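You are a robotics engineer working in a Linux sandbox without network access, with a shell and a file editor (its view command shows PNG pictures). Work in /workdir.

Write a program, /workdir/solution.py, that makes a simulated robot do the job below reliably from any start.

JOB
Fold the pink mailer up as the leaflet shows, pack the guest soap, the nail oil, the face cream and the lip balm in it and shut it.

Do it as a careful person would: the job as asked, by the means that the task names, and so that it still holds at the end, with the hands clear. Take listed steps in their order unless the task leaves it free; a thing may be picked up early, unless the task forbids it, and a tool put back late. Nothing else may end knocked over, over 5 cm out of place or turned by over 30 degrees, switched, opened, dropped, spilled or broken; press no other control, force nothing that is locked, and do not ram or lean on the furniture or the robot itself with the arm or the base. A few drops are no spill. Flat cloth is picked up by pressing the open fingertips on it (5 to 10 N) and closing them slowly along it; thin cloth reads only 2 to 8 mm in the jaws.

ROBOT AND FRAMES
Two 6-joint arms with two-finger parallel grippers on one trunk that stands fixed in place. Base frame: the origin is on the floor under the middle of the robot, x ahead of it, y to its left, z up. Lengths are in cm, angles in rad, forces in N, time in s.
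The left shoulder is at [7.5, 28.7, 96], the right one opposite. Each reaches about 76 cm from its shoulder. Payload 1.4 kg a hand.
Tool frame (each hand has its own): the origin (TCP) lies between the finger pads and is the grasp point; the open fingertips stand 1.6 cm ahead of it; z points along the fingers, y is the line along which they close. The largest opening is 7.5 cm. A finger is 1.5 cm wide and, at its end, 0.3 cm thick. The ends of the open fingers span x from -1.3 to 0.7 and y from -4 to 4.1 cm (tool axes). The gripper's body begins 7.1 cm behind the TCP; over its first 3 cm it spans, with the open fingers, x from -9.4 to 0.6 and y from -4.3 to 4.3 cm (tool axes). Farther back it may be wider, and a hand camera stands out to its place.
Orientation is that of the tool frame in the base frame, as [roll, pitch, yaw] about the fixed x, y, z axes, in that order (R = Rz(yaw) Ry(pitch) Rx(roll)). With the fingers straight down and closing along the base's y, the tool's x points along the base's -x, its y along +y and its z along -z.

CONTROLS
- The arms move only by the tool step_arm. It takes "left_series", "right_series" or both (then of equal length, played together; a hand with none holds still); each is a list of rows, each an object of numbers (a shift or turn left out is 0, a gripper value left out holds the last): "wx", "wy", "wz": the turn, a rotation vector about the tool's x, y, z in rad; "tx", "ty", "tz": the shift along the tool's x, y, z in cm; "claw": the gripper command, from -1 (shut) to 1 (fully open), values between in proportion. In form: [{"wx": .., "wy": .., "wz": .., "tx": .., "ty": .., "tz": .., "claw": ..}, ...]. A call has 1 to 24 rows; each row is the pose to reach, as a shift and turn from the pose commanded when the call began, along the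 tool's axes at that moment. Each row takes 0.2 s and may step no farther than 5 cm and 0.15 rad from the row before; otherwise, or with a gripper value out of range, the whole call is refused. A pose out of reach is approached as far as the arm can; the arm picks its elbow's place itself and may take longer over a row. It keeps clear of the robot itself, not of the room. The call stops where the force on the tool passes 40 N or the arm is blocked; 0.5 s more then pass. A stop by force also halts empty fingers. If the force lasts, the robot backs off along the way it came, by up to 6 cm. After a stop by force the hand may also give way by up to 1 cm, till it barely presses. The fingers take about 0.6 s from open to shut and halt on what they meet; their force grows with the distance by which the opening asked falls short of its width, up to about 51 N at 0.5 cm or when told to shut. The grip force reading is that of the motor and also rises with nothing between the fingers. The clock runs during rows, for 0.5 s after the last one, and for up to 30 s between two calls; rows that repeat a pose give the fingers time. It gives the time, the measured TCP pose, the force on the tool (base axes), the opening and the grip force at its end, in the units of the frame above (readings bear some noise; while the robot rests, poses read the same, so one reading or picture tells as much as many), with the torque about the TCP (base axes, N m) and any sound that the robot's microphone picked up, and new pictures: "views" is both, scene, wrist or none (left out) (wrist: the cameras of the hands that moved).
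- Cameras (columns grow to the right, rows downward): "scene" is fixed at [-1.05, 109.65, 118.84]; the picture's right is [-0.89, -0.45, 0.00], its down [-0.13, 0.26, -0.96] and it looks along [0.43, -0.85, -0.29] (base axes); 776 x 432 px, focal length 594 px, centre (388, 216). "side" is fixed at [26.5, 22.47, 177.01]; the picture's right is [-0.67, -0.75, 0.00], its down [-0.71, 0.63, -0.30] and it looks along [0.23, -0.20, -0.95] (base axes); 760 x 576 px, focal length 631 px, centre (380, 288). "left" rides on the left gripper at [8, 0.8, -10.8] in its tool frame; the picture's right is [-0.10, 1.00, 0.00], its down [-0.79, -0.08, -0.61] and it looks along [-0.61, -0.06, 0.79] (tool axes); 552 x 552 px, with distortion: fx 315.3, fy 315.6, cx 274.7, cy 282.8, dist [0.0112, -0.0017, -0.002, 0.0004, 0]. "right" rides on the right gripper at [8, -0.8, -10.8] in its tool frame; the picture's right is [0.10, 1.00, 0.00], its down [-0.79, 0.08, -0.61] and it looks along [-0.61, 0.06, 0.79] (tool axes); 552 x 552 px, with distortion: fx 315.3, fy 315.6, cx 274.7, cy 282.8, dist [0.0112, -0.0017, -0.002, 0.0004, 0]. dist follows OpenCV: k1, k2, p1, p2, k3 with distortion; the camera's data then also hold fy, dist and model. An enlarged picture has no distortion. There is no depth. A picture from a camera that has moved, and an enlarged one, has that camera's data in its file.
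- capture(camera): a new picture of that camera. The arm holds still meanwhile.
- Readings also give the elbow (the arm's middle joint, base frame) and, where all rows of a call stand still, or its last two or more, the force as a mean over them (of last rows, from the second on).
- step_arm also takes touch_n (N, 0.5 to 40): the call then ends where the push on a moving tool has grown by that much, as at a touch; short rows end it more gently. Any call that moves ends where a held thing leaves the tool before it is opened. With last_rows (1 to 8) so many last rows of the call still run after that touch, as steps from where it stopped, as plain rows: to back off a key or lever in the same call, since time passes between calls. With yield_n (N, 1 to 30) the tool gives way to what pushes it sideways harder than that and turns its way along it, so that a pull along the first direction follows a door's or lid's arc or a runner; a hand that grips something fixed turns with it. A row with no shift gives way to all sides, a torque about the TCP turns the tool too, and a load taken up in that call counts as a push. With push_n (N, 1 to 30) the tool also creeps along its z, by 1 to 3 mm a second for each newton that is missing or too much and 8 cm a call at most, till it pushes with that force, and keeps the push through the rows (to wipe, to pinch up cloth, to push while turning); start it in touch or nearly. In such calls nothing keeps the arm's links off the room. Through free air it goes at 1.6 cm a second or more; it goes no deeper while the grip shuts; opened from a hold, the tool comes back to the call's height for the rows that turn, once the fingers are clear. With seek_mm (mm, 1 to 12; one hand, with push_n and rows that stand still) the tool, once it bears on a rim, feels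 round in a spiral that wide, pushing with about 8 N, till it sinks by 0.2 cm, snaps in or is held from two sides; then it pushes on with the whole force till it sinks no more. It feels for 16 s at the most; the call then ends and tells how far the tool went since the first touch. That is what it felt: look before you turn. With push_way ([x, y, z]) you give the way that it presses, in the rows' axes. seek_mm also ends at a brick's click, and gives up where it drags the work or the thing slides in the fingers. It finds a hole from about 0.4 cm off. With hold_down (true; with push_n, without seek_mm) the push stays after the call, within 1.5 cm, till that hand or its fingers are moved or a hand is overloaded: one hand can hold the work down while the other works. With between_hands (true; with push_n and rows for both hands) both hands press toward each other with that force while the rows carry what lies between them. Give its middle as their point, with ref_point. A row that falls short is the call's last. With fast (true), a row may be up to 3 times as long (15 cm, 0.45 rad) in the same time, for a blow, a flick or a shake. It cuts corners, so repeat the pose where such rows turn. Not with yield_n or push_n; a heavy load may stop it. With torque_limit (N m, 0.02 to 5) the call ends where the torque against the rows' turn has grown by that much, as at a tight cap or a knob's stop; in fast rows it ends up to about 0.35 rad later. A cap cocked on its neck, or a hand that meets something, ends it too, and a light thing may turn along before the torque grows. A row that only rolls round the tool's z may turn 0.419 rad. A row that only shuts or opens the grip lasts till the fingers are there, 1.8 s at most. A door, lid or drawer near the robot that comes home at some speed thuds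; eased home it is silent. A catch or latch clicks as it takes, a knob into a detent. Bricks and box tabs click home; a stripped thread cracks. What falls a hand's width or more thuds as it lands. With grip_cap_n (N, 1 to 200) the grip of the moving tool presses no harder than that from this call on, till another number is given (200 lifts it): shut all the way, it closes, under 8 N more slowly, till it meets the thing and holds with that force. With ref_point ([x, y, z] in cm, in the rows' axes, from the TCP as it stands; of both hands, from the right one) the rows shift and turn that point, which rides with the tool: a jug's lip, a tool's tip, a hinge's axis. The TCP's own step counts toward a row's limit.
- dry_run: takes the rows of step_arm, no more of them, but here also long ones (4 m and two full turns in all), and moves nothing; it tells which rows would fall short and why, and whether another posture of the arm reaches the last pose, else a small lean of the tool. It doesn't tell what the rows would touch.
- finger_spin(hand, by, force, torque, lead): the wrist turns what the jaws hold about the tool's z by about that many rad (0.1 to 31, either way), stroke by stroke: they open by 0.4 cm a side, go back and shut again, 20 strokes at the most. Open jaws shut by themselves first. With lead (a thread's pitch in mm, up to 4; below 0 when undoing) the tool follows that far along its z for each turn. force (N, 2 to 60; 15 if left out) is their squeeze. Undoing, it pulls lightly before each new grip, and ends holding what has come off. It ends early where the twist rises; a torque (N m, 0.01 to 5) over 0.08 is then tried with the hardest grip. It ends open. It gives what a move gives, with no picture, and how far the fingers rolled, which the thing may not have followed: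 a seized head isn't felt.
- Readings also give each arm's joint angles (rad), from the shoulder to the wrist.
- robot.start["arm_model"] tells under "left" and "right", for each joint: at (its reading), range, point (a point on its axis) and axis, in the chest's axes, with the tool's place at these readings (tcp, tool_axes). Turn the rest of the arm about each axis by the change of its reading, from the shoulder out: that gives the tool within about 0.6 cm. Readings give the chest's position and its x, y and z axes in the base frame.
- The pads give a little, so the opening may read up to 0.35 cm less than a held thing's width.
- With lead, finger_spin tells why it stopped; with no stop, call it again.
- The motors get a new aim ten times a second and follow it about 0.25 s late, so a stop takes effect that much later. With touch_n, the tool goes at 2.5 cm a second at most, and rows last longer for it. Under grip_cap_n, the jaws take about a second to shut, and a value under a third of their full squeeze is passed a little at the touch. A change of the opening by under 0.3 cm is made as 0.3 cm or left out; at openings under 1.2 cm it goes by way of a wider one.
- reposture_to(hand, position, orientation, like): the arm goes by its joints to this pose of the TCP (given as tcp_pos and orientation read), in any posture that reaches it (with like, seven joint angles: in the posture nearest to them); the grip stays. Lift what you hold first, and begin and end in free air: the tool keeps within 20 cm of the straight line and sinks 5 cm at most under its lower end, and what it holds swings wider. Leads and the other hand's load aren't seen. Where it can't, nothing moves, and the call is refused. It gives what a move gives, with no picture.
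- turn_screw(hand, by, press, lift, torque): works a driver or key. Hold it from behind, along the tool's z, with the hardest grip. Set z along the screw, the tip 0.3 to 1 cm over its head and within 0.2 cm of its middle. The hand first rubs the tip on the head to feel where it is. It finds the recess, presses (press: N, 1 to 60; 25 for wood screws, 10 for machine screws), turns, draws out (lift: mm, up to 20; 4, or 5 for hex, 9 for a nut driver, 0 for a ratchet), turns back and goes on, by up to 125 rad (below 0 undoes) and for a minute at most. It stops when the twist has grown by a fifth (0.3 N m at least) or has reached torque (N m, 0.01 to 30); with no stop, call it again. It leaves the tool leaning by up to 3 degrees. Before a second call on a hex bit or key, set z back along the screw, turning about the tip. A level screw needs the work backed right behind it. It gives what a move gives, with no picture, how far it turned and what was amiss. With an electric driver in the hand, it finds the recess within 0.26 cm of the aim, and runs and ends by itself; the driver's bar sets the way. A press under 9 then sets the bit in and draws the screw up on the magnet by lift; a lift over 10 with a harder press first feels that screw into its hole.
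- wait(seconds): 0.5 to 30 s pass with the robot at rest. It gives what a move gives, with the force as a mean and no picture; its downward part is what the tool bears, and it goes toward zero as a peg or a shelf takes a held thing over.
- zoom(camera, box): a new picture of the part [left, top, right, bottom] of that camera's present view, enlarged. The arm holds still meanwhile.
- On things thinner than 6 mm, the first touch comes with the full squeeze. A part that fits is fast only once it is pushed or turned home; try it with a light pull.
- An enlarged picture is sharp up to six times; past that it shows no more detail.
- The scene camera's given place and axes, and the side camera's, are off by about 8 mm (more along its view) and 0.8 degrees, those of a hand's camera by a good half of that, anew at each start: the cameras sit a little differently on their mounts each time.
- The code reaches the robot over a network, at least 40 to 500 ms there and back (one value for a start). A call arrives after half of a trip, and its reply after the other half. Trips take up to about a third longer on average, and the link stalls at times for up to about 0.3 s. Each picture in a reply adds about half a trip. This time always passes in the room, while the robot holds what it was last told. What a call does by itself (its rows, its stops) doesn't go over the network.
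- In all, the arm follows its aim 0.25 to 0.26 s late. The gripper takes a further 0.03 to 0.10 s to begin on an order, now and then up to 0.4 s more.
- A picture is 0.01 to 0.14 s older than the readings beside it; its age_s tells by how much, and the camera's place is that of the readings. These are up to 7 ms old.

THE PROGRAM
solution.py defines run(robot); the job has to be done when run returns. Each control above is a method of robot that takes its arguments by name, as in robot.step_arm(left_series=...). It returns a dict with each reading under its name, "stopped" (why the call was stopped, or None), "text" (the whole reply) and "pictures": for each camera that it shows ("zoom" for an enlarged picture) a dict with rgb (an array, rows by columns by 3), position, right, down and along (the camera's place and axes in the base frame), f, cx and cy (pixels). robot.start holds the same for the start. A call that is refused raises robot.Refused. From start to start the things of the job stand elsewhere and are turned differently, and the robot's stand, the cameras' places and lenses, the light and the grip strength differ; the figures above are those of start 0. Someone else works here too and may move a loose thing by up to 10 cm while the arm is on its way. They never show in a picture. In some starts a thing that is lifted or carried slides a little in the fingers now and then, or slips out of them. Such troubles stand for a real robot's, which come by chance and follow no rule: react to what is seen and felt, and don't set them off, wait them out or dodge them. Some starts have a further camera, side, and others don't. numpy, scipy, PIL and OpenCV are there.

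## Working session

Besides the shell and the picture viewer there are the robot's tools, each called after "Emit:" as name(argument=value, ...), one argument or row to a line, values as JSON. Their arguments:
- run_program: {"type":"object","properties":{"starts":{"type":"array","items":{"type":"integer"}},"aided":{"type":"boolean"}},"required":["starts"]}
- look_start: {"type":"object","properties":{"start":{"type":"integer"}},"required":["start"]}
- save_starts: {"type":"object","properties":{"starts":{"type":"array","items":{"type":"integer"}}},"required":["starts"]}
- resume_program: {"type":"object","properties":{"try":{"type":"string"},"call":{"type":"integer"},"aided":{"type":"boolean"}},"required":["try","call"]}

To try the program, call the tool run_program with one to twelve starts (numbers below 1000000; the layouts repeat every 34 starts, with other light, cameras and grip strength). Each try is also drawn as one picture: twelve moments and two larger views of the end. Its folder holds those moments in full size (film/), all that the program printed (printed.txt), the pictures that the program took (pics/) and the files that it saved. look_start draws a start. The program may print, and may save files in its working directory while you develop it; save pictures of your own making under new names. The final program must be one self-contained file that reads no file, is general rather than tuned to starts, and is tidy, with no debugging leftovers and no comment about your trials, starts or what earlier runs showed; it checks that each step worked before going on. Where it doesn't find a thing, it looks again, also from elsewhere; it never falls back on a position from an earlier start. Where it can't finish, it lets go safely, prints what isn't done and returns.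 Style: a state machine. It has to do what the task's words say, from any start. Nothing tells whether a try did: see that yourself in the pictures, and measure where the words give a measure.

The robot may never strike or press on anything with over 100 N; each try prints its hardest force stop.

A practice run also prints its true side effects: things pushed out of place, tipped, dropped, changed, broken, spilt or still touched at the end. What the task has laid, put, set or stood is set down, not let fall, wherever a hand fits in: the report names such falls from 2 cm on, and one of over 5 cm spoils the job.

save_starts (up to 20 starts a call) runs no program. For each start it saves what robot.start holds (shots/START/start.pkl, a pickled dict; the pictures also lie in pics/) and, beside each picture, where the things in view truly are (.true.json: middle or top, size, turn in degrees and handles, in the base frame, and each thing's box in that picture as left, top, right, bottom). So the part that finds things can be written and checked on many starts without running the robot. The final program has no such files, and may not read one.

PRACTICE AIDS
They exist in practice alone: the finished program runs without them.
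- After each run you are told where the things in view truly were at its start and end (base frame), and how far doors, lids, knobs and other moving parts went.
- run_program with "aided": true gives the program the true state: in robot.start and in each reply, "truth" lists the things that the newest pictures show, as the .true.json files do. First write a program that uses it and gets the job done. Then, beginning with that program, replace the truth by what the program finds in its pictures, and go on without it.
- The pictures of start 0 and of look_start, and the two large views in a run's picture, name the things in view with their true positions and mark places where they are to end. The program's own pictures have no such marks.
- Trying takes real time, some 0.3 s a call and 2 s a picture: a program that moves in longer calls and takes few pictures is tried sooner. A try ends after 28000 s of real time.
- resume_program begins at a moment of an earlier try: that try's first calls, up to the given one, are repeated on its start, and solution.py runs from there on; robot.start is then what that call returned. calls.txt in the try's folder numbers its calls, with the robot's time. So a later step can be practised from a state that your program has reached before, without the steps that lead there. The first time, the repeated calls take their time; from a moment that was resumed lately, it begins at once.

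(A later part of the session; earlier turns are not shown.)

```bash
cd /workdir && diff -r dev/src_bak073 src | grep -v '^<' | cut -c1-130 | head -420
```

```text
diff -r dev/src_bak073/a_base.py src/a_base.py
136c136,137
---
>     return np.stack([-s * bearing, shoulder, elbow, pitch - shoulder - elbow + np.pi, s * lean + np.pi / 2, s * roll],
>                     -1)
diff -r dev/src_bak073/b_box.py src/b_box.py
37c37,38
---
>                 ('inner', f'{side} top', 15.85,
>                  [(-5.35, 15.85), (5.35, 15.85), (5.05, 21.37), (4.0, 21.37), (3.8, 21.7),
47c48,49
---
> LATCHED = {name: {'top': 93, 'inner': 86}.get(name.split()[-1], 89.7)
>            for name in NAMES if name.split()[-1] in (*WALLS, *FLAP, 'ear')}
diff -r dev/src_bak073/c_vision.py src/c_vision.py
53c53,54
---
>         lens = np.array([[self.focal, 0, self.centre[0]], [0, picture.get('fy', self.focal), self.centre[1]],
>                          [0, 0, 1]])
56c57,58
---
>         rgb = cv2.undistort(np.ascontiguousarray(picture['rgb']), lens, np.array(picture.get('dist', np.zeros(5))),
>                             None, plain)
177c179,180
---
>         moved = 1.0 * MOVES_WITH[self.panel] - MOVES_WITH[NAMES.index(mailer.lying)]
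>         by_crease = (moment @ axes.T - pull @ np.cross(axes, pivots).T) * moved
250c253,254
---
>         changes = [dict(zip(names, (angle, *curl))) for angle in range(0, 91, 6)
>                    for curl in curls if angle >= sum(curl) / 2 - 30]
268c272
---
>     """Fits the mailer to the views. Loose creases may be at any angle; others, unless fixed, need good evidence."""
317c321
---
>         _, self.spots, self.places, errors = best
diff -r dev/src_bak073/c_wares.py src/c_wares.py
33c33,35
---
>         if self.round:
>             return np.linalg.norm(level, axis=-1) - self.size[0] / 2
>         return (level - np.array(self.size[:2]) / 2).max(-1)
58c60
---
>         """The good's best pose within a radius, and its match; `foot` gives the height of the ground."""
diff -r dev/src_bak073/d_room.py src/d_room.py
10c10,11
---
>     balls = [(x, side * radius, TIP - back, radius, side) for back, radius, xs in finger for x in xs
>              for side in (-1, 1)]
51c52,53
---
>     balls, others = balls[..., OUTER_BALLS, :], others[..., OUTER_BALLS, :].reshape(-1, 3)
>     radii = BALL_RADII[OUTER_BALLS]
58c60,61
---
>     cell = np.clip(np.round(np.nan_to_num(points[..., :2]) - GRID[0, 0, :2]), 0,
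>                    np.array(GRID.shape[:2]) - 1).astype(int)
83c86,87
---
>         platform = np.hypot(np.maximum(x - self.body_front, 0),
>                             np.maximum(z - 90, 0)) + np.select([BEHIND_TIP > 30, BEHIND_TIP == 30], [99, 0.8])
108c112,113
---
>             patches, count = ndimage.label(opened((np.abs(red) < 0.09) & (np.abs(blue) < 0.11) & even & ~view.hidden,
>                                                   2))
120c125,126
---
>         border = grown(self.free, 4) & (self.depth >= 0) & (self.depth < 5)
>         self.free |= border & ~grown(opened((wood > 0.5) & (self.depth > 3), 2), 2)
diff -r dev/src_bak073/e_rig.py src/e_rig.py
41,44d40
94c90
---
>     def view(self, hand):
96c92
---
>         picture = self.robot.capture(camera=hand)['pictures'][hand]
112c108,109
---
>         orders = {hand: orders.get(hand, np.tile([*arm.told, arm.opening], (length, 1)))
>                   for hand, arm in self.arms.items()}
118c115,116
---
>         orders = {hand: np.r_[[[*self.arms[hand].told, self.arms[hand].opening]], rows]
>                   for hand, rows in orders.items()}
122c120,121
---
>         series = {f'{hand}_series': self.arms[hand].series(rows[1:ROWS + 1]) for hand, rows in orders.items()}
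>         self.note(self.robot.step_arm(**series))
159c158,159
---
>         gaps = [self.room.gaps(balls).min(-1), self.room.body_gap(balls),
>                 gap_between(balls, self.arms[OTHER[hand]].balls()) - 1.5]
192c192,193
---
>                 needed = np.minimum(margin,
>                                     np.minimum(end_gaps[0] + 0.3 * ticks, end_gaps[1] + 0.3 * ticks[::-1]) - 0.3)
226c227,228
---
>             sight = self.random.uniform(0.75 * far, far,
>                                         (1500, 1)) * unit(EZ - self.random.uniform(0.2, 0.48, (1500, 1)) * EY)
239c241
---
>         """Which of the points each camera shows, past its fingers and these shapes of the mailer."""
248c250
---
>         """Turns a hand's camera on a target, from the pose that rates best."""
254c256,257
---
>             return (unit(cameras[:, :3, 3] - target)[:, 2]
>                     + self.in_sight(cameras, target + distance / 3 * ring).mean(1) / 3
diff -r dev/src_bak073/f_strokes.py src/f_strokes.py
99c99,100
---
>         key = self.latest = dataclasses.replace(self.latest,
>                                                 **{'dwell': 0.0, 'pinched': False, 'home': False, **changes})
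123c124,125
---
>             alike = sum(np.exp(-2.5 * ((self.attitudes() - attitude)**2).sum((1, 2)))
>                         for used, attitude in attempts if used == hand)
131c133,134
---
>         size = max(np.linalg.norm(move[:3]), np.linalg.norm(move[3:]) / 0.1,
>                    abs(key.opening[way] - last.opening[way]) / 1.2,
135c138,139
---
>                 subdivided([last.opening[way], key.opening[way]], count),
>                 subdivided([last.force[way], key.force[way]], count))
146c150,151
---
>     stroke = Stroke(work.mailer, work.random, len(u), touched=np.array(NAMES)[flat], behind=6, opening=opening,
>                     pace=0.7)
178,179c183,186
---
>             squeeze = push * np.tan(np.maximum(slope - rise
>                                                + np.interp(angle, [60, 90, 125, 150], [-15, 15, 25, 15]) * DEG, 0))
>         self.add(shape=shape,
>                  pose=hand_pose(tip, heading_of(self.away), self.lean, self.pitch, self.twist, opening / 2),
202c209
---
>     """The fingertip slides up to the front edge and lifts it, squeezing hard, till the back crease gives a little."""
248c255,256
---
>             stroke.move(now, 2, effort(start, now), squeeze=np.interp(now, [22, 35, 62], [5, 3, 0.5]),
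>                         dwell=0.1 * (now == 62))
421,422c429,432
---
>         pose = hand_pose(spot(self.u, self.sign * tip.real, tip.imag), heading_of(self.sign * EY), lean, self.pitch,
>                          self.twist, finger * opening / 2)
>         self.add(shape=self.shaped(angles), pose=pose, opening=opening, force=[0, self.sign * force.real, force.imag],
>                  **changes)
430c440,441
---
>         self.move(angles, tip, lean, opening,
>                   force * (1j - np.interp(rise, [45, 75], [1.5, 0])) * np.exp(1j * rise * DEG), **changes)
450c461,462
---
>         self.move(start, self.point(start, 13.3) + 3 + 7j, slant, WIDE, finger=1, touched=side_parts(self.side),
>                   behind=5)
468c480,481
---
>         for angles, tip, force in (((90, 80, 48), 5.3 + 3.5j, -1.5 - 2.5j), ((90, 85, 60), 5.7 + 2j, -3.5j),
>                                    ((90, 85, 68), 6.1 + 1.3j, -2j)):
479c492
---
>     """While one hand holds the side it has rolled, the other one rights the back wall and rolls the second side."""
488c501
---
>     """The inner finger presses the top of a side down; the outer one stands that side up if it has sprung open."""
544c557
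---
>     """The fingers straddle the tuck's crease and lead the tuck in behind the front wall; the rear one presses it down.
557,558c570,573
---
>         opening = spread + (shape.by_crease('lid', v, 0)
>                             - tip) @ normal / (spot(np.cos(lean * DEG), 0, np.sin(lean * DEG)) @ normal)
>         stroke.add(shape=shape, pose=shift(z=drawn) @ hand_pose(tip, heading_of(-EX), lean, pitch, twist, opening / 2),
>                    opening=opening, **changes)
584c599,600
---
>         stroke.add(pose=hand_pose(spot(-2.8, v, 6 + height), heading, 0, pitch), force=-force * EZ, dwell=dwell,
>                    home=dwell > 0,
diff -r dev/src_bak073/g_plan.py src/g_plan.py
40c40,41
---
>             np.stack([getattr(key, part)[self.ways] for key in stroke.keys], 1)
>                                                   for part in ('pose', 'opening', 'force'))
58c59,60
---
>         return np.min([(key.shape.distance(balls[:, k]) - BALL_RADII[behind]).min(1) for k, key in enumerate(keys)],
>                       0) + 0.5
74c76,77
---
>         gaps = np.min([self.room_gaps(balls).min(1), self.room.body_gap(told).min(1),
>                        self.wrist_gaps(balls, place, self.stroke.keys)], 0)
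77c80,81
---
>         return [(scores[k], rows[k], np.r_[balls[k, held], told[k, held]])
>                 for k in np.argsort(-scores)[:most] if np.isfinite(scores[k])]
85c89,90
---
>         rows = np.flatnonzero((room > 0.02)
>                               & (self.room.depth[grid_cells(poses[:, :3, 3])] > 1 + last.opening[ways] / 2))
94c99,100
---
>         margins = [room / 0.2, self.room_gaps(balls) / 1.5, gaps / 2.0, (self.room.body_gap(pressed) - 0.5) / 2.5,
>                    (MOST_GIVE - give) / 4]
104c110,111
---
>                 poses, openings = (getattr(self.hold.keys[self.hold.pause], part)[holds]
>                                    for part in ('pose', 'opening'))
115c122,123
---
>                     twists = np.abs(np.cross(levers, sliding(self.forces[row]))[..., 2]).max(1)
>                     strain = twists / (HOLD_TWIST * np.maximum(openings, 2))
139c147,148
---
>         rated = [(score + 0.5 * extra, row, balls)
>                  for (score, row, balls), extra in zip(workers, worst) if np.isfinite(extra)]
diff -r dev/src_bak073/h_bench.py src/h_bench.py
5c5,6
---
> PARKED = {'left': np.array([-0.7, -0.25, 1.7, 1.3, np.pi / 2, 0]),
>           'right': np.array([-0.2, -0.25, 1.7, 1.3, np.pi / 2, 0])}
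18c19
---
>         """What a hand keeps clear of: the mailer as it should be and, unless that cannot be, as it was last seen."""
23c24
---
>         """Brings a hand's camera to see the mailer, and above all its loose panels, from a new side."""
33c34,35
---
>             return shown @ weights / weights.sum() - np.abs(unit(eyes - middle)[:, 2]
>                                                             - 0.83) - 1.5 * np.maximum(alike - 0.75, 0)
50c52,53
---
>                 guesses += [self.seen.changed({'back': back}, lying=lying) for back in (10, 22, 35)
>                             for lying in ('base', 'back')]
76c79
---
>         """Moves a hand along poses at which it pushes with these forces; a holding hand braces against them."""
114c117,118
---
>             if hand != self.holder and min((shape.distance(arm.balls()) - BALL_RADII).min()
>                                            for shape in (self.mailer, self.seen)) < 1.5:
153c157,158
---
>                 leads = np.linspace(last_lead, lead,
>                                     len(legs[0][0]) + 1)[np.minimum(np.arange(len(poses)) + 1, len(legs[0][0]))]
155c160,161
---
>                 self.mailer = key.shape.changed(place=self.mailer.place, lying=key.shape.lying)
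>                 legs, last_lead = [], lead
179c185,186
---
>         if np.linalg.norm([lag, lag + lead],
>                           axis=1).min() > 2.5 or (np.array([lag, lag + lead]) @ unit(force)).max() < -1.6:
214c221,222
---
>                 scores = worth([ease(q).min(1) / 0.2, gaps / 1.5,
>                                 1.5 - np.abs(np.diff(q, axis=1)).max((1, 2))]) + planner.merits
230c238
---
>         """Ways for shut fingertips to ride on the mailer along a path: their scores, points, poses and balls."""
232c240,241
---
>         inner = FACE_POINT[cdist(FACE_POINT, RIM_POINT[RIM_CUT]).min(1) > 2]
>         points = rig.random.permutation(inner)[:count] + CARD * EZ
238,239c247,250
---
>         reach = np.hypot(tips[..., 1] - 30 * SIDE[hand], tips[..., 0] - 6).max(1, keepdims=True)
>         pitch = rig.random.uniform(-25, 5, reach.shape) - np.clip(reach - 44, 0, 8)
>         poses = hand_pose(tips.reshape(-1, 3), bearing.ravel(), 0,
>                           np.broadcast_to(pitch, bearing.shape).ravel()).reshape(*bearing.shape, 4, 4)
243c254,255
---
>         room = np.minimum(np.where(BEHIND_TIP < 6, 9, np.minimum(card, rig.room.gaps(balls))).min(-1),
>                           rig.room.body_gap(balls)).min(1)
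267,268c279,282
---
>             q = self.rig.arms[hand].model.joints(np.r_[landing @ track[0], track, landing[::-1] @ track[-1],
>                                                        [shift(z=3.5) @ track[-1]]])
>             paths[hand] = np.c_[q + yielding(hand, q, np.r_[pressing, pull, pressing[::-1], [0 * EZ]]),
>                                 np.zeros(len(q))]
diff -r dev/src_bak073/i_pack.py src/i_pack.py
22c22
---
>     """The cartons are set down across the middle of the box, the jars at its ends. Each way has a spot and a grip."""
38c38,39
---
>     tilted = shift(u[fits], v[fits], CARD + 1.7 * tilt) @ turn(EY, -tilt) @ turn(EZ, yaws[fits])
>     poses = tilted @ grips.poses[stroke.grips]
68c69,70
---
>         return [first, (first + box[0]) / 2, *box, room.board,
>                 *others[np.argsort(np.linalg.norm(others - first, axis=1))]]
108c110,111
---
>             room = np.minimum(np.where(BEHIND_TIP < 9, balls[..., 2] - BALL_RADII - TABLE + 1,
>                                        self.rig.room.gaps(balls) + 1).min(-1), self.rig.room.body_gap(balls))
136c139
---
>         """Lowers what a hand holds, lets go of it and rises; tells whether it was still in the hand."""
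148c151,152
---
>         self.rig.travel(hand, self.rig.arms[hand].model.joints(shift(z=5.5) @ pose @ grip), 0.0,
>                         self.bench.shapes(hand))
176c180,181
---
>         gaps = np.min([room.gaps(balls).min(-1) + 1, room.body_gap(balls), goods_gaps(things, balls, BALL_RADII)],
>                       0).min(1)
178c183,184
---
>         scores = worth([ease(q).min(1) / 0.3, gaps / 1.5, bare,
>                         goods_gaps(things, poses[:, None, :3, 3], 4) / 6]) + grips.merits[hand][best]
182c188,189
---
>             self.put_at(good, hand, grips.poses[best],
>                         poses[np.argmax(scores - np.linalg.norm(places[:, :2] - [44, -12], axis=1) / 40)])
diff -r dev/src_bak073/j_job.py src/j_job.py
57c57
---
>     """The state machine. A state returns the next one if its work is seen to be done, and else does a piece of it."""
82c82
---
>         """Tells whether a panel is in the way of rolling these sides, and puts it right, twice at the most."""
86c86,87
---
>                                         (wing, self.mailer[wing] > (16 if side == loose[-1] else 9),
>                                          (flattening_wing, side))):
102c103
---
>         """Tells whether a rolled side is home, and else presses it, or pinches it if its tabs have not clicked."""
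129c130,131
---
>         return all(self.folded(name, 79, folding_ear, name, 143, 10)
>                    for name in NAMES if 'ear' in name) and self.bend_sides
184c186,187
---
>         undone += [f'the {good.name} is not packed'
>                    for good in (self.packer.goods if self.packer else list_goods()) if not good.packed]
```

```bash
cd /workdir && sed -n 128,138p src/a_base.py; echo ...; sed -n 45,62p src/c_vision.py; echo ...; sed -n 56,130p src/d_room.py; echo ...; sed -n 185,261p src/e_rig.py
```

```text
    roll = np.arctan2(m[..., 1, 0], m[..., 1, 1])
    out = np.hypot(wrist[..., 0], wrist[..., 1]) - 2 + WRIST_LINK * np.sin(pitch)
    up = wrist[..., 2] + WRIST_LINK * np.cos(pitch)
    span, fore = np.hypot(out, up), np.hypot(FOREARM, FOREARM_RISE)
    with np.errstate(invalid='ignore'):
        shoulder = np.arctan2(out, up) - np.arccos((UPPER_ARM**2 + span**2 - fore**2) / (2 * UPPER_ARM * span))
        elbow = np.arccos((span**2 - UPPER_ARM**2 - fore**2) / (2 * UPPER_ARM * fore))
    elbow = elbow + np.arctan2(FOREARM_RISE, FOREARM)
    return np.stack([-s * bearing, shoulder, elbow, pitch - shoulder - elbow + np.pi, s * lean + np.pi / 2, s * roll],
                    -1)

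...

class View:
    """A hand camera's picture, without distortion and colour cast, and the camera's true pose."""

    def __init__(self, picture, balance, hand, q, way, pose, robot_balls):
        self.hand, self.q, self.way, self.pose = hand, q, way, pose
        self.focal = picture['f']
        self.centre = np.array([picture['cx'], picture['cy']]) - 0.5
        lens = np.array([[self.focal, 0, self.centre[0]], [0, picture.get('fy', self.focal), self.centre[1]],
                         [0, 0, 1]])
        plain = lens.copy()
        plain[1, 1] = self.focal
        rgb = cv2.undistort(np.ascontiguousarray(picture['rgb']), lens, np.array(picture.get('dist', np.zeros(5))),
                            None, plain)
        self.rgb = balance.correct(rgb)
        self.smooth = cv2.GaussianBlur(self.rgb, (0, 0), 0.7)
        red, blue, light = tints(self.rgb)
        robot = np.zeros(light.shape, np.uint8)
...
    return (distance.reshape(balls.shape[:-1]) - radii).min(-1)


def grid_cells(points):
    cell = np.clip(np.round(np.nan_to_num(points[..., :2]) - GRID[0, 0, :2]), 0,
                   np.array(GRID.shape[:2]) - 1).astype(int)
    return cell[..., 0], cell[..., 1]


class Room:
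    """What stands on and around the table, as heights over its grid."""

    def __init__(self):
        self.body_front = 16.6
        self.free = np.zeros(GRID.shape[:2], bool)
        self.set_heights(np.where(GRID[..., 0] > 64, 30.0, 3.5))

    def set_heights(self, heights, goods=()):
        self.heights = heights
        heights = np.max([heights] + [np.where(good.beside(GRID) < 0.5, 3.0, -5) for good in goods], 0)
        self.near = np.array([cv2.dilate(heights.astype(np.float32), disc(radius)) for radius in range(11)])

    def gaps(self, balls):
        """How far each ball is above what lies under it."""
        under = self.near[(np.ceil(BALL_RADII + 0.6).astype(int), *grid_cells(balls))]
        return np.where(BEHIND_TIP > 30, np.inf, balls[..., 2] - BALL_RADII - TABLE - under)

    def body_gap(self, balls):
        """For each posture of an arm, its smallest gap to the robot's platform, its mast and its own upper arm."""
        x, y, z = np.moveaxis(balls, -1, 0)
        platform = np.hypot(np.maximum(x - self.body_front, 0),
                            np.maximum(z - 90, 0)) + np.select([BEHIND_TIP > 30, BEHIND_TIP == 30], [99, 0.8])
        shoulder, upward = balls[..., -4:-3, :], unit(balls[..., -1:, :] - balls[..., -4:-3, :])
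        along = np.clip(((balls - shoulder) * upward).sum(-1, keepdims=True), 0, UPPER_ARM)
        upper_arm = np.where(BEHIND_TIP < 30, np.linalg.norm(balls - shoulder - along * upward, axis=-1) - 5.5, 99)
        return (np.min([np.hypot(x + 1, y) - 4, platform, upper_arm], 0) - BALL_RADII).min(-1)

    def inset(self, places):
        """For each place, how far the mailer's base would be from the table's front edge."""
        return self.depth[grid_cells(apply(on_table(places), OUTLINES[0]))].min(-1)

    def conflicts(self, mailer, places, margin=2, overhang=4.0):
        """For each place, how many points of the mailer would meet something there or lack the table's support."""
        points = apply(on_table(places) @ inv(mailer.pose), mailer.points()[::5])
        meets = points[..., 2] < TABLE + 1.2 * self.near[(margin, *grid_cells(points))] - 1
        meets |= (points[..., 0] < 17) & (points[..., 2] > 81)
        return meets.sum(-1) + 20 * (self.inset(places) < -overhang)

    def survey(self, views, mailer):
        """Maps the bare table, its front edge and the board from views of the flat blank and its surroundings."""
        blank = panel_at(apply(inv(mailer.pose), GRID)) != 255
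        beside = grown(blank, 2) & ~blank
        table, wood = np.zeros((2, *blank.shape))
        for view in views:
            red, blue, light = tints(view.rgb)
            even = ndimage.gaussian_gradient_magnitude(np.log(light), 1.2) < 0.018
            patches, count = ndimage.label(opened((np.abs(red) < 0.09) & (np.abs(blue) < 0.11) & even & ~view.hidden,
                                                  2))
            pixels = view.project(GRID)[0]
            patches = ndimage.map_coordinates(patches, [pixels[..., 1], pixels[..., 0]], order=0)
            table += (patches > 0) & (np.bincount(patches[beside], minlength=count + 1) > 8)[patches]
            wood += view.from_above(view.wood)
        rows = np.flatnonzero((table > 0).any(0))
        ys, nearest = GRID[0, rows, 1], GRID[(table[:, rows] > 0).argmax(0), 0, 0]
        slopes, starts = np.meshgrid(np.arange(-0.35, 0.35, 0.005), np.arange(12, 45, 0.25))
        behind = nearest - starts[..., None] - slopes[..., None] * ys
        best = ((np.abs(behind) < 0.7).sum(-1) - (behind < -1).sum(-1)).argmax()
        self.depth = GRID[..., 0] - starts.flat[best] - slopes.flat[best] * GRID[..., 1] + 1.0
        self.free = ~grown(~grown((table > 0) | blank, 2), 2) & (self.depth > 0)
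        border = grown(self.free, 4) & (self.depth >= 0) & (self.depth < 5)
        self.free |= border & ~grown(opened((wood > 0.5) & (self.depth > 3), 2), 2)
        low = self.free | (self.depth < 28) | grown(ndimage.binary_fill_holes(grown(opened(wood > 0.5, 1), 1)), 3)
        board = ndimage.gaussian_filter(1.0 * ((wood > 0.5) & (self.depth > 2) & ~self.free), 5)
        self.board = GRID.reshape(-1, 3)[np.argmax(board * ndimage.uniform_filter(1.0 * self.free, 45)**2)]
        heights = np.minimum(3.5 + 2 * ndimage.distance_transform_edt(~low), 30)
...
            fine = np.r_[stops[:1], subdivided(stops, [12] * (len(stops) - 1))]
            far, turned = strides(tool_pose(hand, fine))
            time = np.r_[0, np.cumsum(np.maximum(far / 3.0, turned / 0.11) + 1e-6)]
            if time[-1] < shortest:
                ticks = np.linspace(0, time[-1], 2 * int(np.ceil(time[-1])) + 1)
                path = np.array([np.interp(ticks, time, column) for column in fine.T]).T
                openings = np.where(ticks < 0.5 * time[-1], *end_openings)
                needed = np.minimum(margin,
                                    np.minimum(end_gaps[0] + 0.3 * ticks, end_gaps[1] + 0.3 * ticks[::-1]) - 0.3)
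                if (self.clearance(hand, path, openings, things) >= needed).all():
                    best = np.c_[path, np.where(ticks < 0.5 * time[-1], self.arms[hand].opening, opening)][2::2]
                    shortest, attempts = time[-1], min(attempts, attempt + 25 * bool(attempt))
        if best is None:
            raise Trouble(f'the {hand} arm finds no free way')
        return best

    def travel(self, hand, goal, opening=None, things=(), margin=1.5):
        arm = self.arms[hand]
        rows = self.route(hand, goal, arm.opening if opening is None else opening, things, margin)
        self.play({hand: np.r_[rows, rows[-1:]]})
        if not arm.adrift and len(rows) > 4:
            arm.lags.append((arm.told - arm.q) * arm.way)
        self.anchor(hand)

    def anchor(self, hand):
        """Rows count from the pose last commanded; after one fell short, that pose is set anew."""
        arm = self.arms[hand]
        if arm.adrift:
            pose = tool_pose(hand, arm.told)
            with contextlib.suppress(self.robot.Refused):
                self.note(self.robot.reposture_to(
                    hand=hand, position=pose[:3, 3].tolist(), like=np.insert(arm.told, 2, 0).tolist(),
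                    orientation=Rotation.from_matrix(pose[:3, :3]).as_euler('xyz').tolist()))
                arm.adrift = False

    def viewpoints(self, hand, target, distance, things=(), wanted=40):
        """Free postures from which the hand's camera sees the target over the fingers, from as far as it takes."""
        model, found = self.arms[hand].model, np.zeros((0, 6))
        bearing = np.arctan2(target[1] - 30 * SIDE[hand], target[0] - 6)
        for far in distance * 1.18**np.arange(1, 7):
            pitch, lean, roll = self.random.uniform([-60, -40, -100], [25, 40, 100], (1500, 3)).T * DEG
            tools = turn(EZ, bearing) @ turn(EY, pitch) @ turn(EX, lean) @ turn(EZ, roll) @ DOWN
            sight = self.random.uniform(0.75 * far, far,
                                        (1500, 1)) * unit(EZ - self.random.uniform(0.2, 0.48, (1500, 1)) * EY)
            aimed = apply(tools @ model.camera_mount, sight[:, None])[:, 0]
            q = model.joints(shift(*(target - aimed).T) @ tools)
            q = q[ease(q) > 0.1][:8 * wanted]
            if len(q):
                found = np.r_[found, q[self.clearance(hand, q, WIDE, things) > 3.5]]
            if len(found) >= wanted:
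                break
        if not len(found):
            raise Trouble(f'the {hand} hand cannot look there')
        return found

    def in_sight(self, cameras, points, shapes=()):
        """Which of the points each camera shows, past its fingers and these shapes of the mailer."""
        local = apply(inv(cameras), points)
        x, y = np.moveaxis(local[..., :2] / np.maximum(local[..., 2:], 1), -1, 0)
        shown = (np.abs(x) < 0.83) & (y > -0.83) & (y < np.where(np.abs(x) < 0.27, 0.7, -0.08))
        for frames in map(Mailer.frames, shapes):
            shown &= [card_hits(frames, eye, points).min(0) > 0.98 for eye in cameras[:, :3, 3]]
        return shown

    def face(self, hand, target, distance, things=(), rate=None):
        """Turns a hand's camera on a target, from the pose that rates best."""
        arm = self.arms[hand]
        q = self.viewpoints(hand, target, distance, things)[:120]
        ring = turn(EZ, np.arange(0, 6.2, 0.4))[:, :3, 0]

        def steep_and_wide(cameras):
            return (unit(cameras[:, :3, 3] - target)[:, 2]
                    + self.in_sight(cameras, target + distance / 3 * ring).mean(1) / 3
                    + self.in_sight(cameras, target + 3 * ring + EZ, things[:1]).mean(1))

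        scores = (rate or steep_and_wide)(arm.model.camera(q))
        self.travel(hand, q[np.argmax(scores - 0.08 * np.abs(q - arm.aim).max(1))], WIDE, things, 2.5)
```

```bash
cd /workdir && cat src/g_plan.py
```

```text
# ---------------------------------------------------------------- planning

HOLD_TWIST = 13.0  # N cm that a hold bears for each cm between its fingers
MOST_GIVE = 21.5  # an arm that is told to go farther than this beyond what it presses on counts as blocked


def sliding(forces):
    """What is left of pushes on the card after the friction that they cause themselves."""
    level = forces * [1, 1, 0]
    return unit(level) * np.maximum(np.linalg.norm(level, axis=-1) + 0.4 * np.minimum(forces[..., 2], 0), 0)[..., None]


def worth(margins):
    """Rates margins that are scaled so that 1 is plenty; any that is used up rules a choice out."""
    margins = np.nan_to_num(np.array(np.broadcast_arrays(*margins)), nan=-1.0)
    return np.where(margins.min(0) > 0, -(np.maximum(1 - margins, 0)**2).sum(0), -np.inf)


@dataclasses.dataclass
class Plan:
    """A hand and a way for a stroke, and the stroke and way with which the other hand holds the card."""
    score: float
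    place: np.ndarray
    hand: str
    way: int
    hold: tuple


class Planner:
    """Chooses among the ways of one stroke, wherever the mailer lies."""

    def __init__(self, rig, stroke):
        self.rig, self.room, self.stroke, self.held = rig, rig.room, stroke, stroke.keys[0].held
        merits = worth([stroke.gaps / 1.2]) - stroke.costs
        self.ways = np.argsort(-merits)[:min(np.isfinite(merits).sum(), 3000)]
        self.merits = merits[self.ways]
        self.poses, self.openings, self.forces = (
            np.stack([getattr(key, part)[self.ways] for key in stroke.keys], 1)
                                                  for part in ('pose', 'opening', 'force'))
        self.sequels = [Planner(rig, sequel) for sequel in stroke.sequels]

    def hold(self):
        return self.stroke.holding()

    def room_gaps(self, balls):
        """Gaps to the room and the robot; the fingers may touch the bare table, but not at its edge."""
        gaps, heights = self.room.gaps(balls), balls[..., 2] - BALL_RADII - TABLE
        touching = (gaps >= heights - 0.01) & (gaps > -0.1) & (BEHIND_TIP < 6)
        at_edge = (np.abs(self.room.depth[grid_cells(balls)]) < 2) & (heights < 0.15)
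        return np.minimum(np.select([at_edge, touching], [-1.0, 9.0], gaps).min(-1), self.room.body_gap(balls))

    def wrist_gaps(self, balls, place, keys):
        """Gaps between the card and the wrist or forearm, which are given for each of these keys."""
        behind = (BEHIND_TIP >= 20) & (BEHIND_TIP <= 30)
        balls = apply(self.stroke.mailer.pose @ inv(on_table(place)), balls[..., behind, :])
        return np.min([(key.shape.distance(balls[:, k]) - BALL_RADII[behind]).min(1) for k, key in enumerate(keys)],
                      0) + 0.5

    def _workers(self, hand, place, most):
        """The best ways for a hand on its own: their scores, numbers and balls."""
        model, count = self.rig.arms[hand].model, len(self.stroke.keys)
        merits = self.merits + self.stroke.suits[hand][self.ways]
        rows = np.flatnonzero(np.isfinite(merits))
        for key in (0, -1, count // 3, 2 * count // 3):
            rows = rows[ease(model.joints(on_table(place) @ self.poses[rows, key])) > 0.04]
        rows = rows[:20 * most]
        q = model.joints(on_table(place) @ self.poses[rows])
        told = q + yielding(hand, q, self.forces[rows] @ on_table(place)[:3, :3].T)
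        room = np.minimum(ease(q), joint_room(told) + 0.03).min(1)
        good = (room > 0.04) & (np.abs(np.diff(q, axis=1)).max((1, 2)) < 1.5)
        rows, room = rows[good], room[good]
        balls, told = (arm_balls(model, angles[good], self.openings[rows]) for angles in (q, told))
        gaps = np.min([self.room_gaps(balls).min(1), self.room.body_gap(told).min(1),
                       self.wrist_gaps(balls, place, self.stroke.keys)], 0)
        scores = worth([room / 0.2, gaps / 1.5]) + merits[rows]
        held = [key.held for key in self.stroke.keys]
        return [(scores[k], rows[k], np.r_[balls[k, held], told[k, held]])
                for k in np.argsort(-scores)[:most] if np.isfinite(scores[k])]

    def _holders(self, hand, place, most):
        """Holds that a hand can take on its own: their scores, ways and balls."""
        model, first, last = self.rig.arms[hand].model, self.hold.keys[0], self.hold.keys[self.hold.pause]
        ways = np.flatnonzero(self.hold.gaps > 0.3)[:3000]
        above, poses = on_table(place) @ first.pose[ways], on_table(place) @ last.pose[ways]
        room = np.minimum(*(ease(model.joints(ends), 0.6) for ends in (above, shift(z=-3) @ poses)))
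        rows = np.flatnonzero((room > 0.02)
                              & (self.room.depth[grid_cells(poses[:, :3, 3])] > 1 + last.opening[ways] / 2))
        rows = rows[np.argsort(-np.minimum(room[rows], 0.2), kind='stable')[:most]]
        ways, q = ways[rows], model.joints(poses[rows])
        told, openings = q + yielding(hand, q, last.force[ways]), last.opening[ways]
        balls, room = arm_balls(model, q, openings), np.fmin(room[rows], joint_room(told))
        keys = self.stroke.keys[::2]
        gaps = np.minimum(self.hold.gaps[ways], self.wrist_gaps(np.repeat(balls[:, None], len(keys), 1), place, keys))
        pressed = arm_balls(model, told, openings)
        give = np.linalg.norm(pressed[:, 0] - balls[:, 0], axis=1)
        margins = [room / 0.2, self.room_gaps(balls) / 1.5, gaps / 2.0, (self.room.body_gap(pressed) - 0.5) / 2.5,
                   (MOST_GIVE - give) / 4]
        return worth(margins) - self.hold.costs[ways], ways, balls

    def plan(self, place, effort=12):
        """The best plan with the mailer at a place, or None."""
        best = None
        for hand in SIDE:
            workers = self._workers(hand, place, effort)
            if workers and self.held:
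                hold_scores, holds, hold_balls = self._holders(OTHER[hand], place, 25 * effort)
                poses, openings = (getattr(self.hold.keys[self.hold.pause], part)[holds]
                                   for part in ('pose', 'opening'))
                if not np.isfinite(hold_scores).any():
                    continue
            if workers and self.sequels:
                workers = self._with_sequels(hand, place, workers)
            for score, row, balls in workers:
                hold = None
                if best is not None and score < best.score:
                    break
                if self.held:
                    levers = self.poses[row, :, :3, 3] - poses[:, None, :3, 3]
                    twists = np.abs(np.cross(levers, sliding(self.forces[row]))[..., 2]).max(1)
                    strain = twists / (HOLD_TWIST * np.maximum(openings, 2))
                    scores = hold_scores + 0.6 * worth([1 - strain])
                    scores[gap_between(hold_balls, balls[len(balls) // 2]) < 1.5] = -np.inf
                    free = np.isfinite(scores)
                    scores[free] += worth([(gap_between(hold_balls[free], balls) - 1.5) / 3])
                    score, hold = score + scores.max(), (self.hold, holds[scores.argmax()])
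                if np.isfinite(score) and (best is None or score > best.score):
                    best = Plan(score, place, hand, self.ways[row], hold)
        if best is not None:
            best.score -= 0.35 * max(self.stroke.inset - self.room.inset(place), 0)
        return best

    def beside(self, hand, place, postures):
        """For each posture (as balls) in which the other arm may stay, the score and number of a hand's best way."""
        workers = self._workers(hand, place, 40)
        if not workers:
            return np.full(len(postures), -np.inf), [None] * len(postures)
        scores = np.array([score + worth([(gap_between(postures, balls) - 1.5) / 3]) for score, _, balls in workers])
        return scores.max(0), [self.ways[workers[k][1]] for k in scores.argmax(0)]

    def _with_sequels(self, hand, place, workers):
        """The ways of a hand, rated also by the worst stroke that the other hand is to make beside it."""
        postures = np.array([balls[self.stroke.pause] for _, _, balls in workers])
        worst = np.min([sequel.beside(OTHER[hand], place, postures)[0] for sequel in self.sequels], 0)
        rated = [(score + 0.5 * extra, row, balls)
                 for (score, row, balls), extra in zip(workers, worst) if np.isfinite(extra)]
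        return sorted(rated, key=lambda worker: -worker[0])

    def other_places(self, wanted=8):
        """Plans with the mailer moved to where there is room for it, the best first."""
        mailer, random, room = self.stroke.mailer, self.rig.random, self.room
        places = random.uniform([24, -4, -130 * DEG], [54, 36, 150 * DEG], (5000, 3))
        places = places[room.conflicts(mailer, places, 3, 1.0) == 0]
        costs = (np.abs(places[:, 2] - mailer.place[2]) / 5 + np.abs(places[:, 2] - 20 * DEG) / 8
                 + np.linalg.norm(places[:, :2] - mailer.place[:2], axis=1) / 150
                 + np.linalg.norm(places[:, :2] - [34, 4], axis=1) / 80)
        plans = []
        for k in np.argsort(costs + random.uniform(0, 0.3, len(costs)))[:500]:
            plan = self.plan(places[k], 4)
            if plan is not None:
                plans.append((plan.score - costs[k], plan))
                if sum(plan.score > -0.6 for _, plan in plans) + len(plans) / 5 > wanted:
                    break
        return [plan for _, plan in sorted(plans, key=lambda entry: -entry[0])]
```

```bash
cd /workdir && cat src/h_bench.py
```

```text
# ---------------------------------------------------------------- working on the mailer

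PARKED = {'left': np.array([-0.7, -0.25, 1.7, 1.3, np.pi / 2, 0]),
          'right': np.array([-0.2, -0.25, 1.7, 1.3, np.pi / 2, 0])}


class Bench:
    """Carries out strokes on the mailer and keeps track of it."""

    def __init__(self, rig, mailer):
        self.rig = rig
        self.mailer = self.seen = mailer
        self.loose, self.fixed, self.attempts = [], {}, collections.defaultdict(list)
        self.holder, self.held, self.leaving = None, None, None

    def shapes(self, hand):
        """What a hand keeps clear of: the mailer as it should be and, unless that cannot be, as it was last seen."""
        possible = (self.seen.distance(self.rig.arms[hand].balls()) - BALL_RADII).min() > 1
        return [self.mailer, self.seen] if possible and self.holder is None else [self.mailer]

    def turn_to_mailer(self, hand, distance, earlier):
        """Brings a hand's camera to see the mailer, and above all its loose panels, from a new side."""
        panels = RIM_PANEL[::5]
        points = apply(self.mailer.frames()[panels], RIM_POINT[::5, None])[:, 0]
        weights = np.where(np.isin(np.array(NAMES)[panels], self.loose), 3.0, 1.0)
        middle = np.average(points, 0, weights)

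        def rate(cameras):
            eyes = cameras[:, :3, 3]
            shown = self.rig.in_sight(cameras, points, [self.mailer])
            alike = np.max([unit(eyes - middle) @ unit(eye - middle) for eye in [*earlier, middle]], 0)
            return shown @ weights / weights.sum() - np.abs(unit(eyes - middle)[:, 2]
                                                            - 0.83) - 1.5 * np.maximum(alike - 0.75, 0)

        self.rig.face(hand, middle, distance, self.shapes(hand), rate)
        arm = self.rig.arms[hand]
        return arm.model.camera(arm.q)[:3, 3]

    def look(self):
        """Finds the mailer's place and shape with both hands' cameras."""
        self.let_go()
        eyes = []
        for distance, enough in ((31, 0.72), (38, 0.65), (46, 0.6), (33, 0.55)):
            for hand in sorted(SIDE, key=lambda hand: self.rig.arms[hand].pose[2, 3]):
                eyes.append(self.turn_to_mailer(hand, distance, eyes))
            views = [self.rig.view(hand) for hand in SIDE]
            guesses = [self.mailer, self.seen]
            guesses += [shape.changed(lying='back') for shape in guesses if 10 < shape['back'] < 50]
            if self.seen['front'] < 20:
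                guesses += [self.seen.changed({'back': back}, lying=lying) for back in (10, 22, 35)
                            for lying in ('base', 'back')]
            guesses = [relocated(guess, views) for guess in guesses]
            guess = max(guesses, key=lambda shape: agreement(shape, views, 2))
            found = fit_shape(guess, views, self.loose, self.fixed)
            if shown_share(found, views) > enough:
                hidden = [f'{side} {part}' for side in SIDE if found.rolled(side) for part in FLAP[1:]]
                self.mailer = self.seen = found.changed({name: LATCHED[name] for name in hidden}, lying=found.lying)
                self.loose = []
                return
        raise Trouble('the mailer is not to be seen')

    def confirm(self, hand):
        """Checks with a hand that has come near that the mailer still lies where it was seen."""
        views = [self.rig.view(hand)]
        found = relocated(self.mailer, views)
        moved = np.linalg.norm((found.place - self.mailer.place) * [1, 1, 8])
        if moved > 1.5 and agreement(found, views, 4) > agreement(self.mailer, views, 4) + 30:
            self.mailer = found
            raise Trouble('the mailer has been moved')

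    def rows(self, hand, poses, openings, forces):
        q = self.rig.arms[hand].model.joints(poses)
        q = q + yielding(hand, q, forces)
        return np.c_[q, np.broadcast_to(openings, len(q))]

    def follow(self, hand, poses, openings, forces=np.zeros((1, 3))):
        """Moves a hand along poses at which it pushes with these forces; a holding hand braces against them."""
        paths = {hand: self.rows(hand, poses, openings, forces)}
        if self.holder == OTHER[hand] and np.abs(forces).max() > 0:
            pose, opening, force = (part[-1:] for part in self.held)
            paths[self.holder] = self.rows(self.holder, pose, opening, force - 0.7 * sliding(forces))
        self.rig.play(paths)

    def park(self, hand):
        if self.holder == hand:
            self.let_go()
        if np.abs(self.rig.arms[hand].aim - PARKED[hand]).max() > 0.01:
            self.rig.travel(hand, PARKED[hand], things=self.shapes(hand))

    def approach(self, hand, poses, openings, park=True):
        """Brings a hand to the first of these poses, with the other hand out of the way of them all."""
        arm, other = self.rig.arms[hand], self.rig.arms[OTHER[hand]]
        q = arm.model.joints(poses)
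        if park and self.holder is None and gap_between(arm_balls(arm.model, q, openings), other.balls()).min() < 6:
            self.park(other.hand)
        self.rig.travel(hand, q[0], np.ravel(openings)[0], self.shapes(hand))

    def reach(self, stroke, hand, way):
        self.approach(hand, self.mailer.pose @ np.array([key.pose[way] for key in stroke.keys]),
                      np.array([key.opening[way] for key in stroke.keys]))

    def placed(self, legs):
        """The poses, openings and forces of legs of a stroke, in the robot's frame."""
        poses, openings, forces = map(np.concatenate, zip(*legs))
        return self.mailer.pose @ poses, openings, forces @ self.mailer.pose[:3, :3].T

    def let_go(self):
        hand, self.holder = self.holder, None
        if hand is not None:
            self.follow(hand, *self.leaving)

    def back_off(self):
        """Takes the hands out of the mailer, along their fingers, from wherever a move has ended."""
        for hand, arm in self.rig.arms.items():
            if hand != self.holder and min((shape.distance(arm.balls()) - BALL_RADII).min()
                                           for shape in (self.mailer, self.seen)) < 1.5:
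                opening = min(arm.jaws + 2, WIDE) if arm.jaws < 1.5 else arm.jaws
                rows = self.rows(hand, arm.pose @ shift(z=-np.r_[0, 0, 0, 0:8]), opening, 0 * EZ)
                gaps = self.rig.room.body_gap(arm_balls(arm.model, rows[:, :6], opening))
                rows = rows[np.logical_and.accumulate((joint_room(rows[:, :6]) > 0) & (gaps >= min(gaps[0], 0.5)))]
                if len(rows):
                    with contextlib.suppress(Trouble):
                        self.rig.play({hand: rows})
        with contextlib.suppress(Trouble):
            self.let_go()

    def make(self, stroke, plan):
        if plan.hold is not None:
            self.work(plan.hold[0], OTHER[plan.hand], plan.hold[1])
        self.work(stroke, plan.hand, plan.way)
        for sequel in stroke.sequels:
            hand, posture = OTHER[plan.hand], self.rig.arms[plan.hand].balls()
            scores, ways = Planner(self.rig, sequel).beside(hand, self.mailer.place, posture[None])
            if np.isfinite(scores[0]):
                self.work(sequel, hand, ways[0])

    def work(self, stroke, hand, way):
        self.reach(stroke, hand, way)
        if self.holder is None:
            self.confirm(hand)
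        self.play(stroke, hand, way)

    def play(self, stroke, hand, way):
        """Goes through a stroke's keys, up to its pause; at steered ones, the hand is led on by as much as it lags."""
        legs, lead, last_lead = [], np.zeros(3), np.zeros(3)
        last = stroke.pause or len(stroke.keys) - 1
        swings = np.ptp([key.shape.angles for key in stroke.keys], axis=0)
        self.loose += [name for name, swing in zip(NAMES, swings) if swing > 0 and name not in self.loose]
        for k, key in enumerate(stroke.keys[1:last + 1], 1):
            legs.append(stroke.leg(way, k))
            held = stroke.keys[min(k + 1, last)].held
            if k == last or held != key.held or key.dwell or key.steered:
                poses, openings, forces = self.placed(legs)
                lead = lead * key.steered
                leads = np.linspace(last_lead, lead,
                                    len(legs[0][0]) + 1)[np.minimum(np.arange(len(poses)) + 1, len(legs[0][0]))]
                self.follow(hand, shift(*leads.T) @ poses, openings, forces)
                self.mailer = key.shape.changed(place=self.mailer.place, lying=key.shape.lying)
                legs, last_lead = [], lead
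            if key.pinched and self.rig.arms[hand].jaws < 0.1:
                raise Trouble(f'the {hand} hand has missed the card')
            if key.dwell or key.steered:
                lag = self.lag(hand, poses[-1], forces[-1], lead)
                lead = capped(lead + 0.7 * lag * key.steered, 2.0)
                if key.dwell > 3 and lag @ unit(forces[-1]) > 0.2:
                    last_lead = lead = last_lead + min(lag @ unit(forces[-1]), 1.2) * unit(forces[-1])
                    self.follow(hand, shift(*lead) @ poses[-1:], openings[-1:], forces[-1:])
                if key.dwell >= 1:
                    self.rig.wait(key.dwell - 0.5)
                if key.home and self.lag(hand, poses[-1], forces[-1], lead) @ unit(forces[-1]) > 0.7:
                    raise Trouble('the card does not go home')
            if held != key.held:
                self.park(OTHER[hand])
        if stroke.pause:
            if self.holder is not None:
                self.park(self.holder)
            self.holder, self.held = hand, (shift(*last_lead) @ poses, openings, forces)
            self.leaving = self.placed([stroke.leg(way, k) for k in range(last + 1, len(stroke.keys))])

    def lag(self, hand, pose, force, lead):
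        """How far a hand that is led on is short of a pose; it must have met the card about there."""
        lag = tip_of(pose) - tip_of(self.rig.arms[hand].loaded_pose(force))
        if np.linalg.norm([lag, lag + lead],
                          axis=1).min() > 2.5 or (np.array([lag, lag + lead]) @ unit(force)).max() < -1.6:
            raise Trouble(f'the {hand} hand has lost the card')
        return lag

    def slide_paths(self, goal):
        """Series of places over which the mailer gets to a goal without meeting anything."""
        room, start = self.rig.room, self.mailer.place
        allowed = room.conflicts(self.mailer, start)
        for attempt in range(200):
            stops = start + np.r_[0, np.sort(self.rig.random.random(2)), 1][:, None] * (goal - start)
            stops[1:3] += self.rig.random.normal([-5, 3, 0], [4, 6, 0.1], (2, 3)) * min(attempt / 30, 1)
            size = np.linalg.norm(np.diff(stops, axis=0) * [1, 1, 20], axis=1)
            path = subdivided(stops, np.ceil(size / 1.5))
            if (room.conflicts(self.mailer, path) <= (allowed + 2) * (np.arange(len(path)) < 3)).all():
                yield path

    def slides(self, goals):
        """Paths to the goals, best first, and then paths that go only part of the way."""
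        for share, goal in itertools.product((1.0, 0.55, 0.3), goals[:6]):
            for path in itertools.islice(self.slide_paths(goal), 3):
                yield np.r_[[self.mailer.place], path[:int(np.ceil(share * len(path)))]]

    def carry(self, goals):
        """Takes the mailer by its front wall toward one of the goals."""
        stroke = taking_front(self.mailer, self.rig.random).leave()
        planner = Planner(self.rig, stroke)
        for path in self.slides(goals if len(planner.ways) else []):
            places, clear, grips = shift(z=0.3) @ on_table(path), planner.poses[:, :1], planner.poses[:, 2:3]
            poses = np.concatenate([places[0] @ clear, places[::3] @ grips, places[-1] @ clear], 1)
            choices = []
            for hand, arm in self.rig.arms.items():
                q = arm.model.joints(poses)
                balls = arm_balls(arm.model, q, 3.5)
                card = self.mailer.distance(apply(self.mailer.pose @ inv(places[::3]), balls[:, 1:-1])) - BALL_RADII
                gaps = np.minimum(planner.room_gaps(balls).min(1), card[..., BEHIND_TIP >= 20].min((1, 2)))
                scores = worth([ease(q).min(1) / 0.2, gaps / 1.5,
                                1.5 - np.abs(np.diff(q, axis=1)).max((1, 2))]) + planner.merits
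                choices.append((scores.max(), hand, scores.argmax()))
            score, hand, row = max(choices)
            if np.isfinite(score):
                way, leaving, stroke.keys = planner.ways[row], stroke.keys[2:], stroke.keys[:3]
                self.park(OTHER[hand])
                self.approach(hand, poses[row], 3.5)
                self.confirm(hand)
                self.play(stroke, hand, way)
                self.follow(hand, places @ grips[row], 0.0)
                self.mailer, stroke.keys = self.mailer.changed(place=path[-1]), leaving
                self.play(stroke, hand, way)
                return True
        return False

    def _draggers(self, hand, path, count=300):
        """Ways for shut fingertips to ride on the mailer along a path: their scores, points, poses and balls."""
        rig, model = self.rig, self.rig.arms[hand].model
        inner = FACE_POINT[cdist(FACE_POINT, RIM_POINT[RIM_CUT]).min(1) > 2]
        points = rig.random.permutation(inner)[:count] + CARD * EZ
        if self.fixed:
            points = spot(rig.random.uniform(-4, 4, count), rig.random.choice([-9, 9], count), 6.1)
        points = points[self.mailer.distance(apply(self.mailer.pose, points)) < 0.3]
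        tips = np.swapaxes(apply(on_table(path), points), 0, 1)
        bearing = np.arctan2(tips[..., 1] - 30 * SIDE[hand], tips[..., 0] - 6) / DEG
        reach = np.hypot(tips[..., 1] - 30 * SIDE[hand], tips[..., 0] - 6).max(1, keepdims=True)
        pitch = rig.random.uniform(-25, 5, reach.shape) - np.clip(reach - 44, 0, 8)
        poses = hand_pose(tips.reshape(-1, 3), bearing.ravel(), 0,
                          np.broadcast_to(pitch, bearing.shape).ravel()).reshape(*bearing.shape, 4, 4)
        q = model.joints(poses)
        balls = arm_balls(model, q, 0.0)
        card = self.mailer.distance(apply(self.mailer.pose @ inv(on_table(path)), balls)) - BALL_RADII
        room = np.minimum(np.where(BEHIND_TIP < 6, 9, np.minimum(card, rig.room.gaps(balls))).min(-1),
                          rig.room.body_gap(balls)).min(1)
        scores = worth([ease(q, 0.7).min(1) / 0.2, room / 1.5, (rig.room.depth[grid_cells(tips)].min(1) - 1.5) / 2])
        return [part[np.isfinite(scores)][:60] for part in (scores, points, poses, balls)]

    def drag(self, goals):
        """Both hands press lightly on the mailer and slide it toward one of the goals."""
        for path in self.slides(goals):
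            left, right = (self._draggers(hand, path) for hand in SIDE)
            scores = left[0][:, None] + right[0] + worth([(cdist(left[1], right[1]) - 12) / 12])
            for i, j in np.transpose(np.unravel_index(np.argsort(-scores, None), scores.shape))[:300]:
                if np.isfinite(scores[i, j]) and all(gap_between(a, b) > 3 for a, b in zip(left[3][i], right[3][j])):
                    self._slide({'left': left[2][i], 'right': right[2][j]})
                    self.mailer = self.mailer.changed(place=path[-1])
                    return True
        return False

    def _slide(self, tracks):
        paths = {}
        self.park('right')
        for hand, track in tracks.items():
            self.approach(hand, shift(z=3) @ track[:1], 0.0, park=False)
            pull = 3.3 * unit(np.gradient(track[:, :3, 3], axis=0)) - 5 * EZ
            landing = shift(z=[2, 1.2, 0.6, 0.2, 0, 0, 0])
            pressing = np.outer([0, 0, 0, 0, 0, 2.5, 5], -EZ)
            q = self.rig.arms[hand].model.joints(np.r_[landing @ track[0], track, landing[::-1] @ track[-1],
                                                       [shift(z=3.5) @ track[-1]]])
            paths[hand] = np.c_[q + yielding(hand, q, np.r_[pressing, pull, pressing[::-1], [0 * EZ]]),
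                                np.zeros(len(q))]
        self.confirm('left')
        self.rig.play(paths)

    def move(self, goals):
        """Tells whether the mailer could be moved toward one of the goals."""
        lying = self.mailer.lying
        moved = bool(goals) and (self.mailer['front'] > 45 and self.carry(goals) or self.drag(goals))
        if moved:
            self.look()
        if self.mailer.lying != lying:
            raise Trouble('the mailer has tipped')
        return moved

    def prepare(self, stroke, least):
        """A plan for a stroke; or None, after moving the mailer to where the hands can work better."""
        planner = Planner(self.rig, stroke)
        plan = planner.plan(self.mailer.place)
        if plan is None or plan.score < least:
            goals = [other.place for other in planner.other_places() if plan is None or other.score > plan.score + 0.4]
            if self.move(goals):
                return None
        return plan

    def perform(self, design, *details):
        """Makes a stroke and looks at what has come of it."""
        for least in (-0.9, -1.2, -1.6, -np.inf, -np.inf):
            stroke = design(self.mailer, self.rig.random, *details)
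            stroke.shun(self.attempts[design, details])
            plan = self.prepare(stroke, least - 0.3 * len(stroke.sequels))
            if plan is not None:
                self.attempts[design, details].append((plan.hand, stroke.attitudes()[plan.way]))
                self.make(stroke, plan)
                return self.look()
        raise Trouble('the hands cannot get at the mailer')
```

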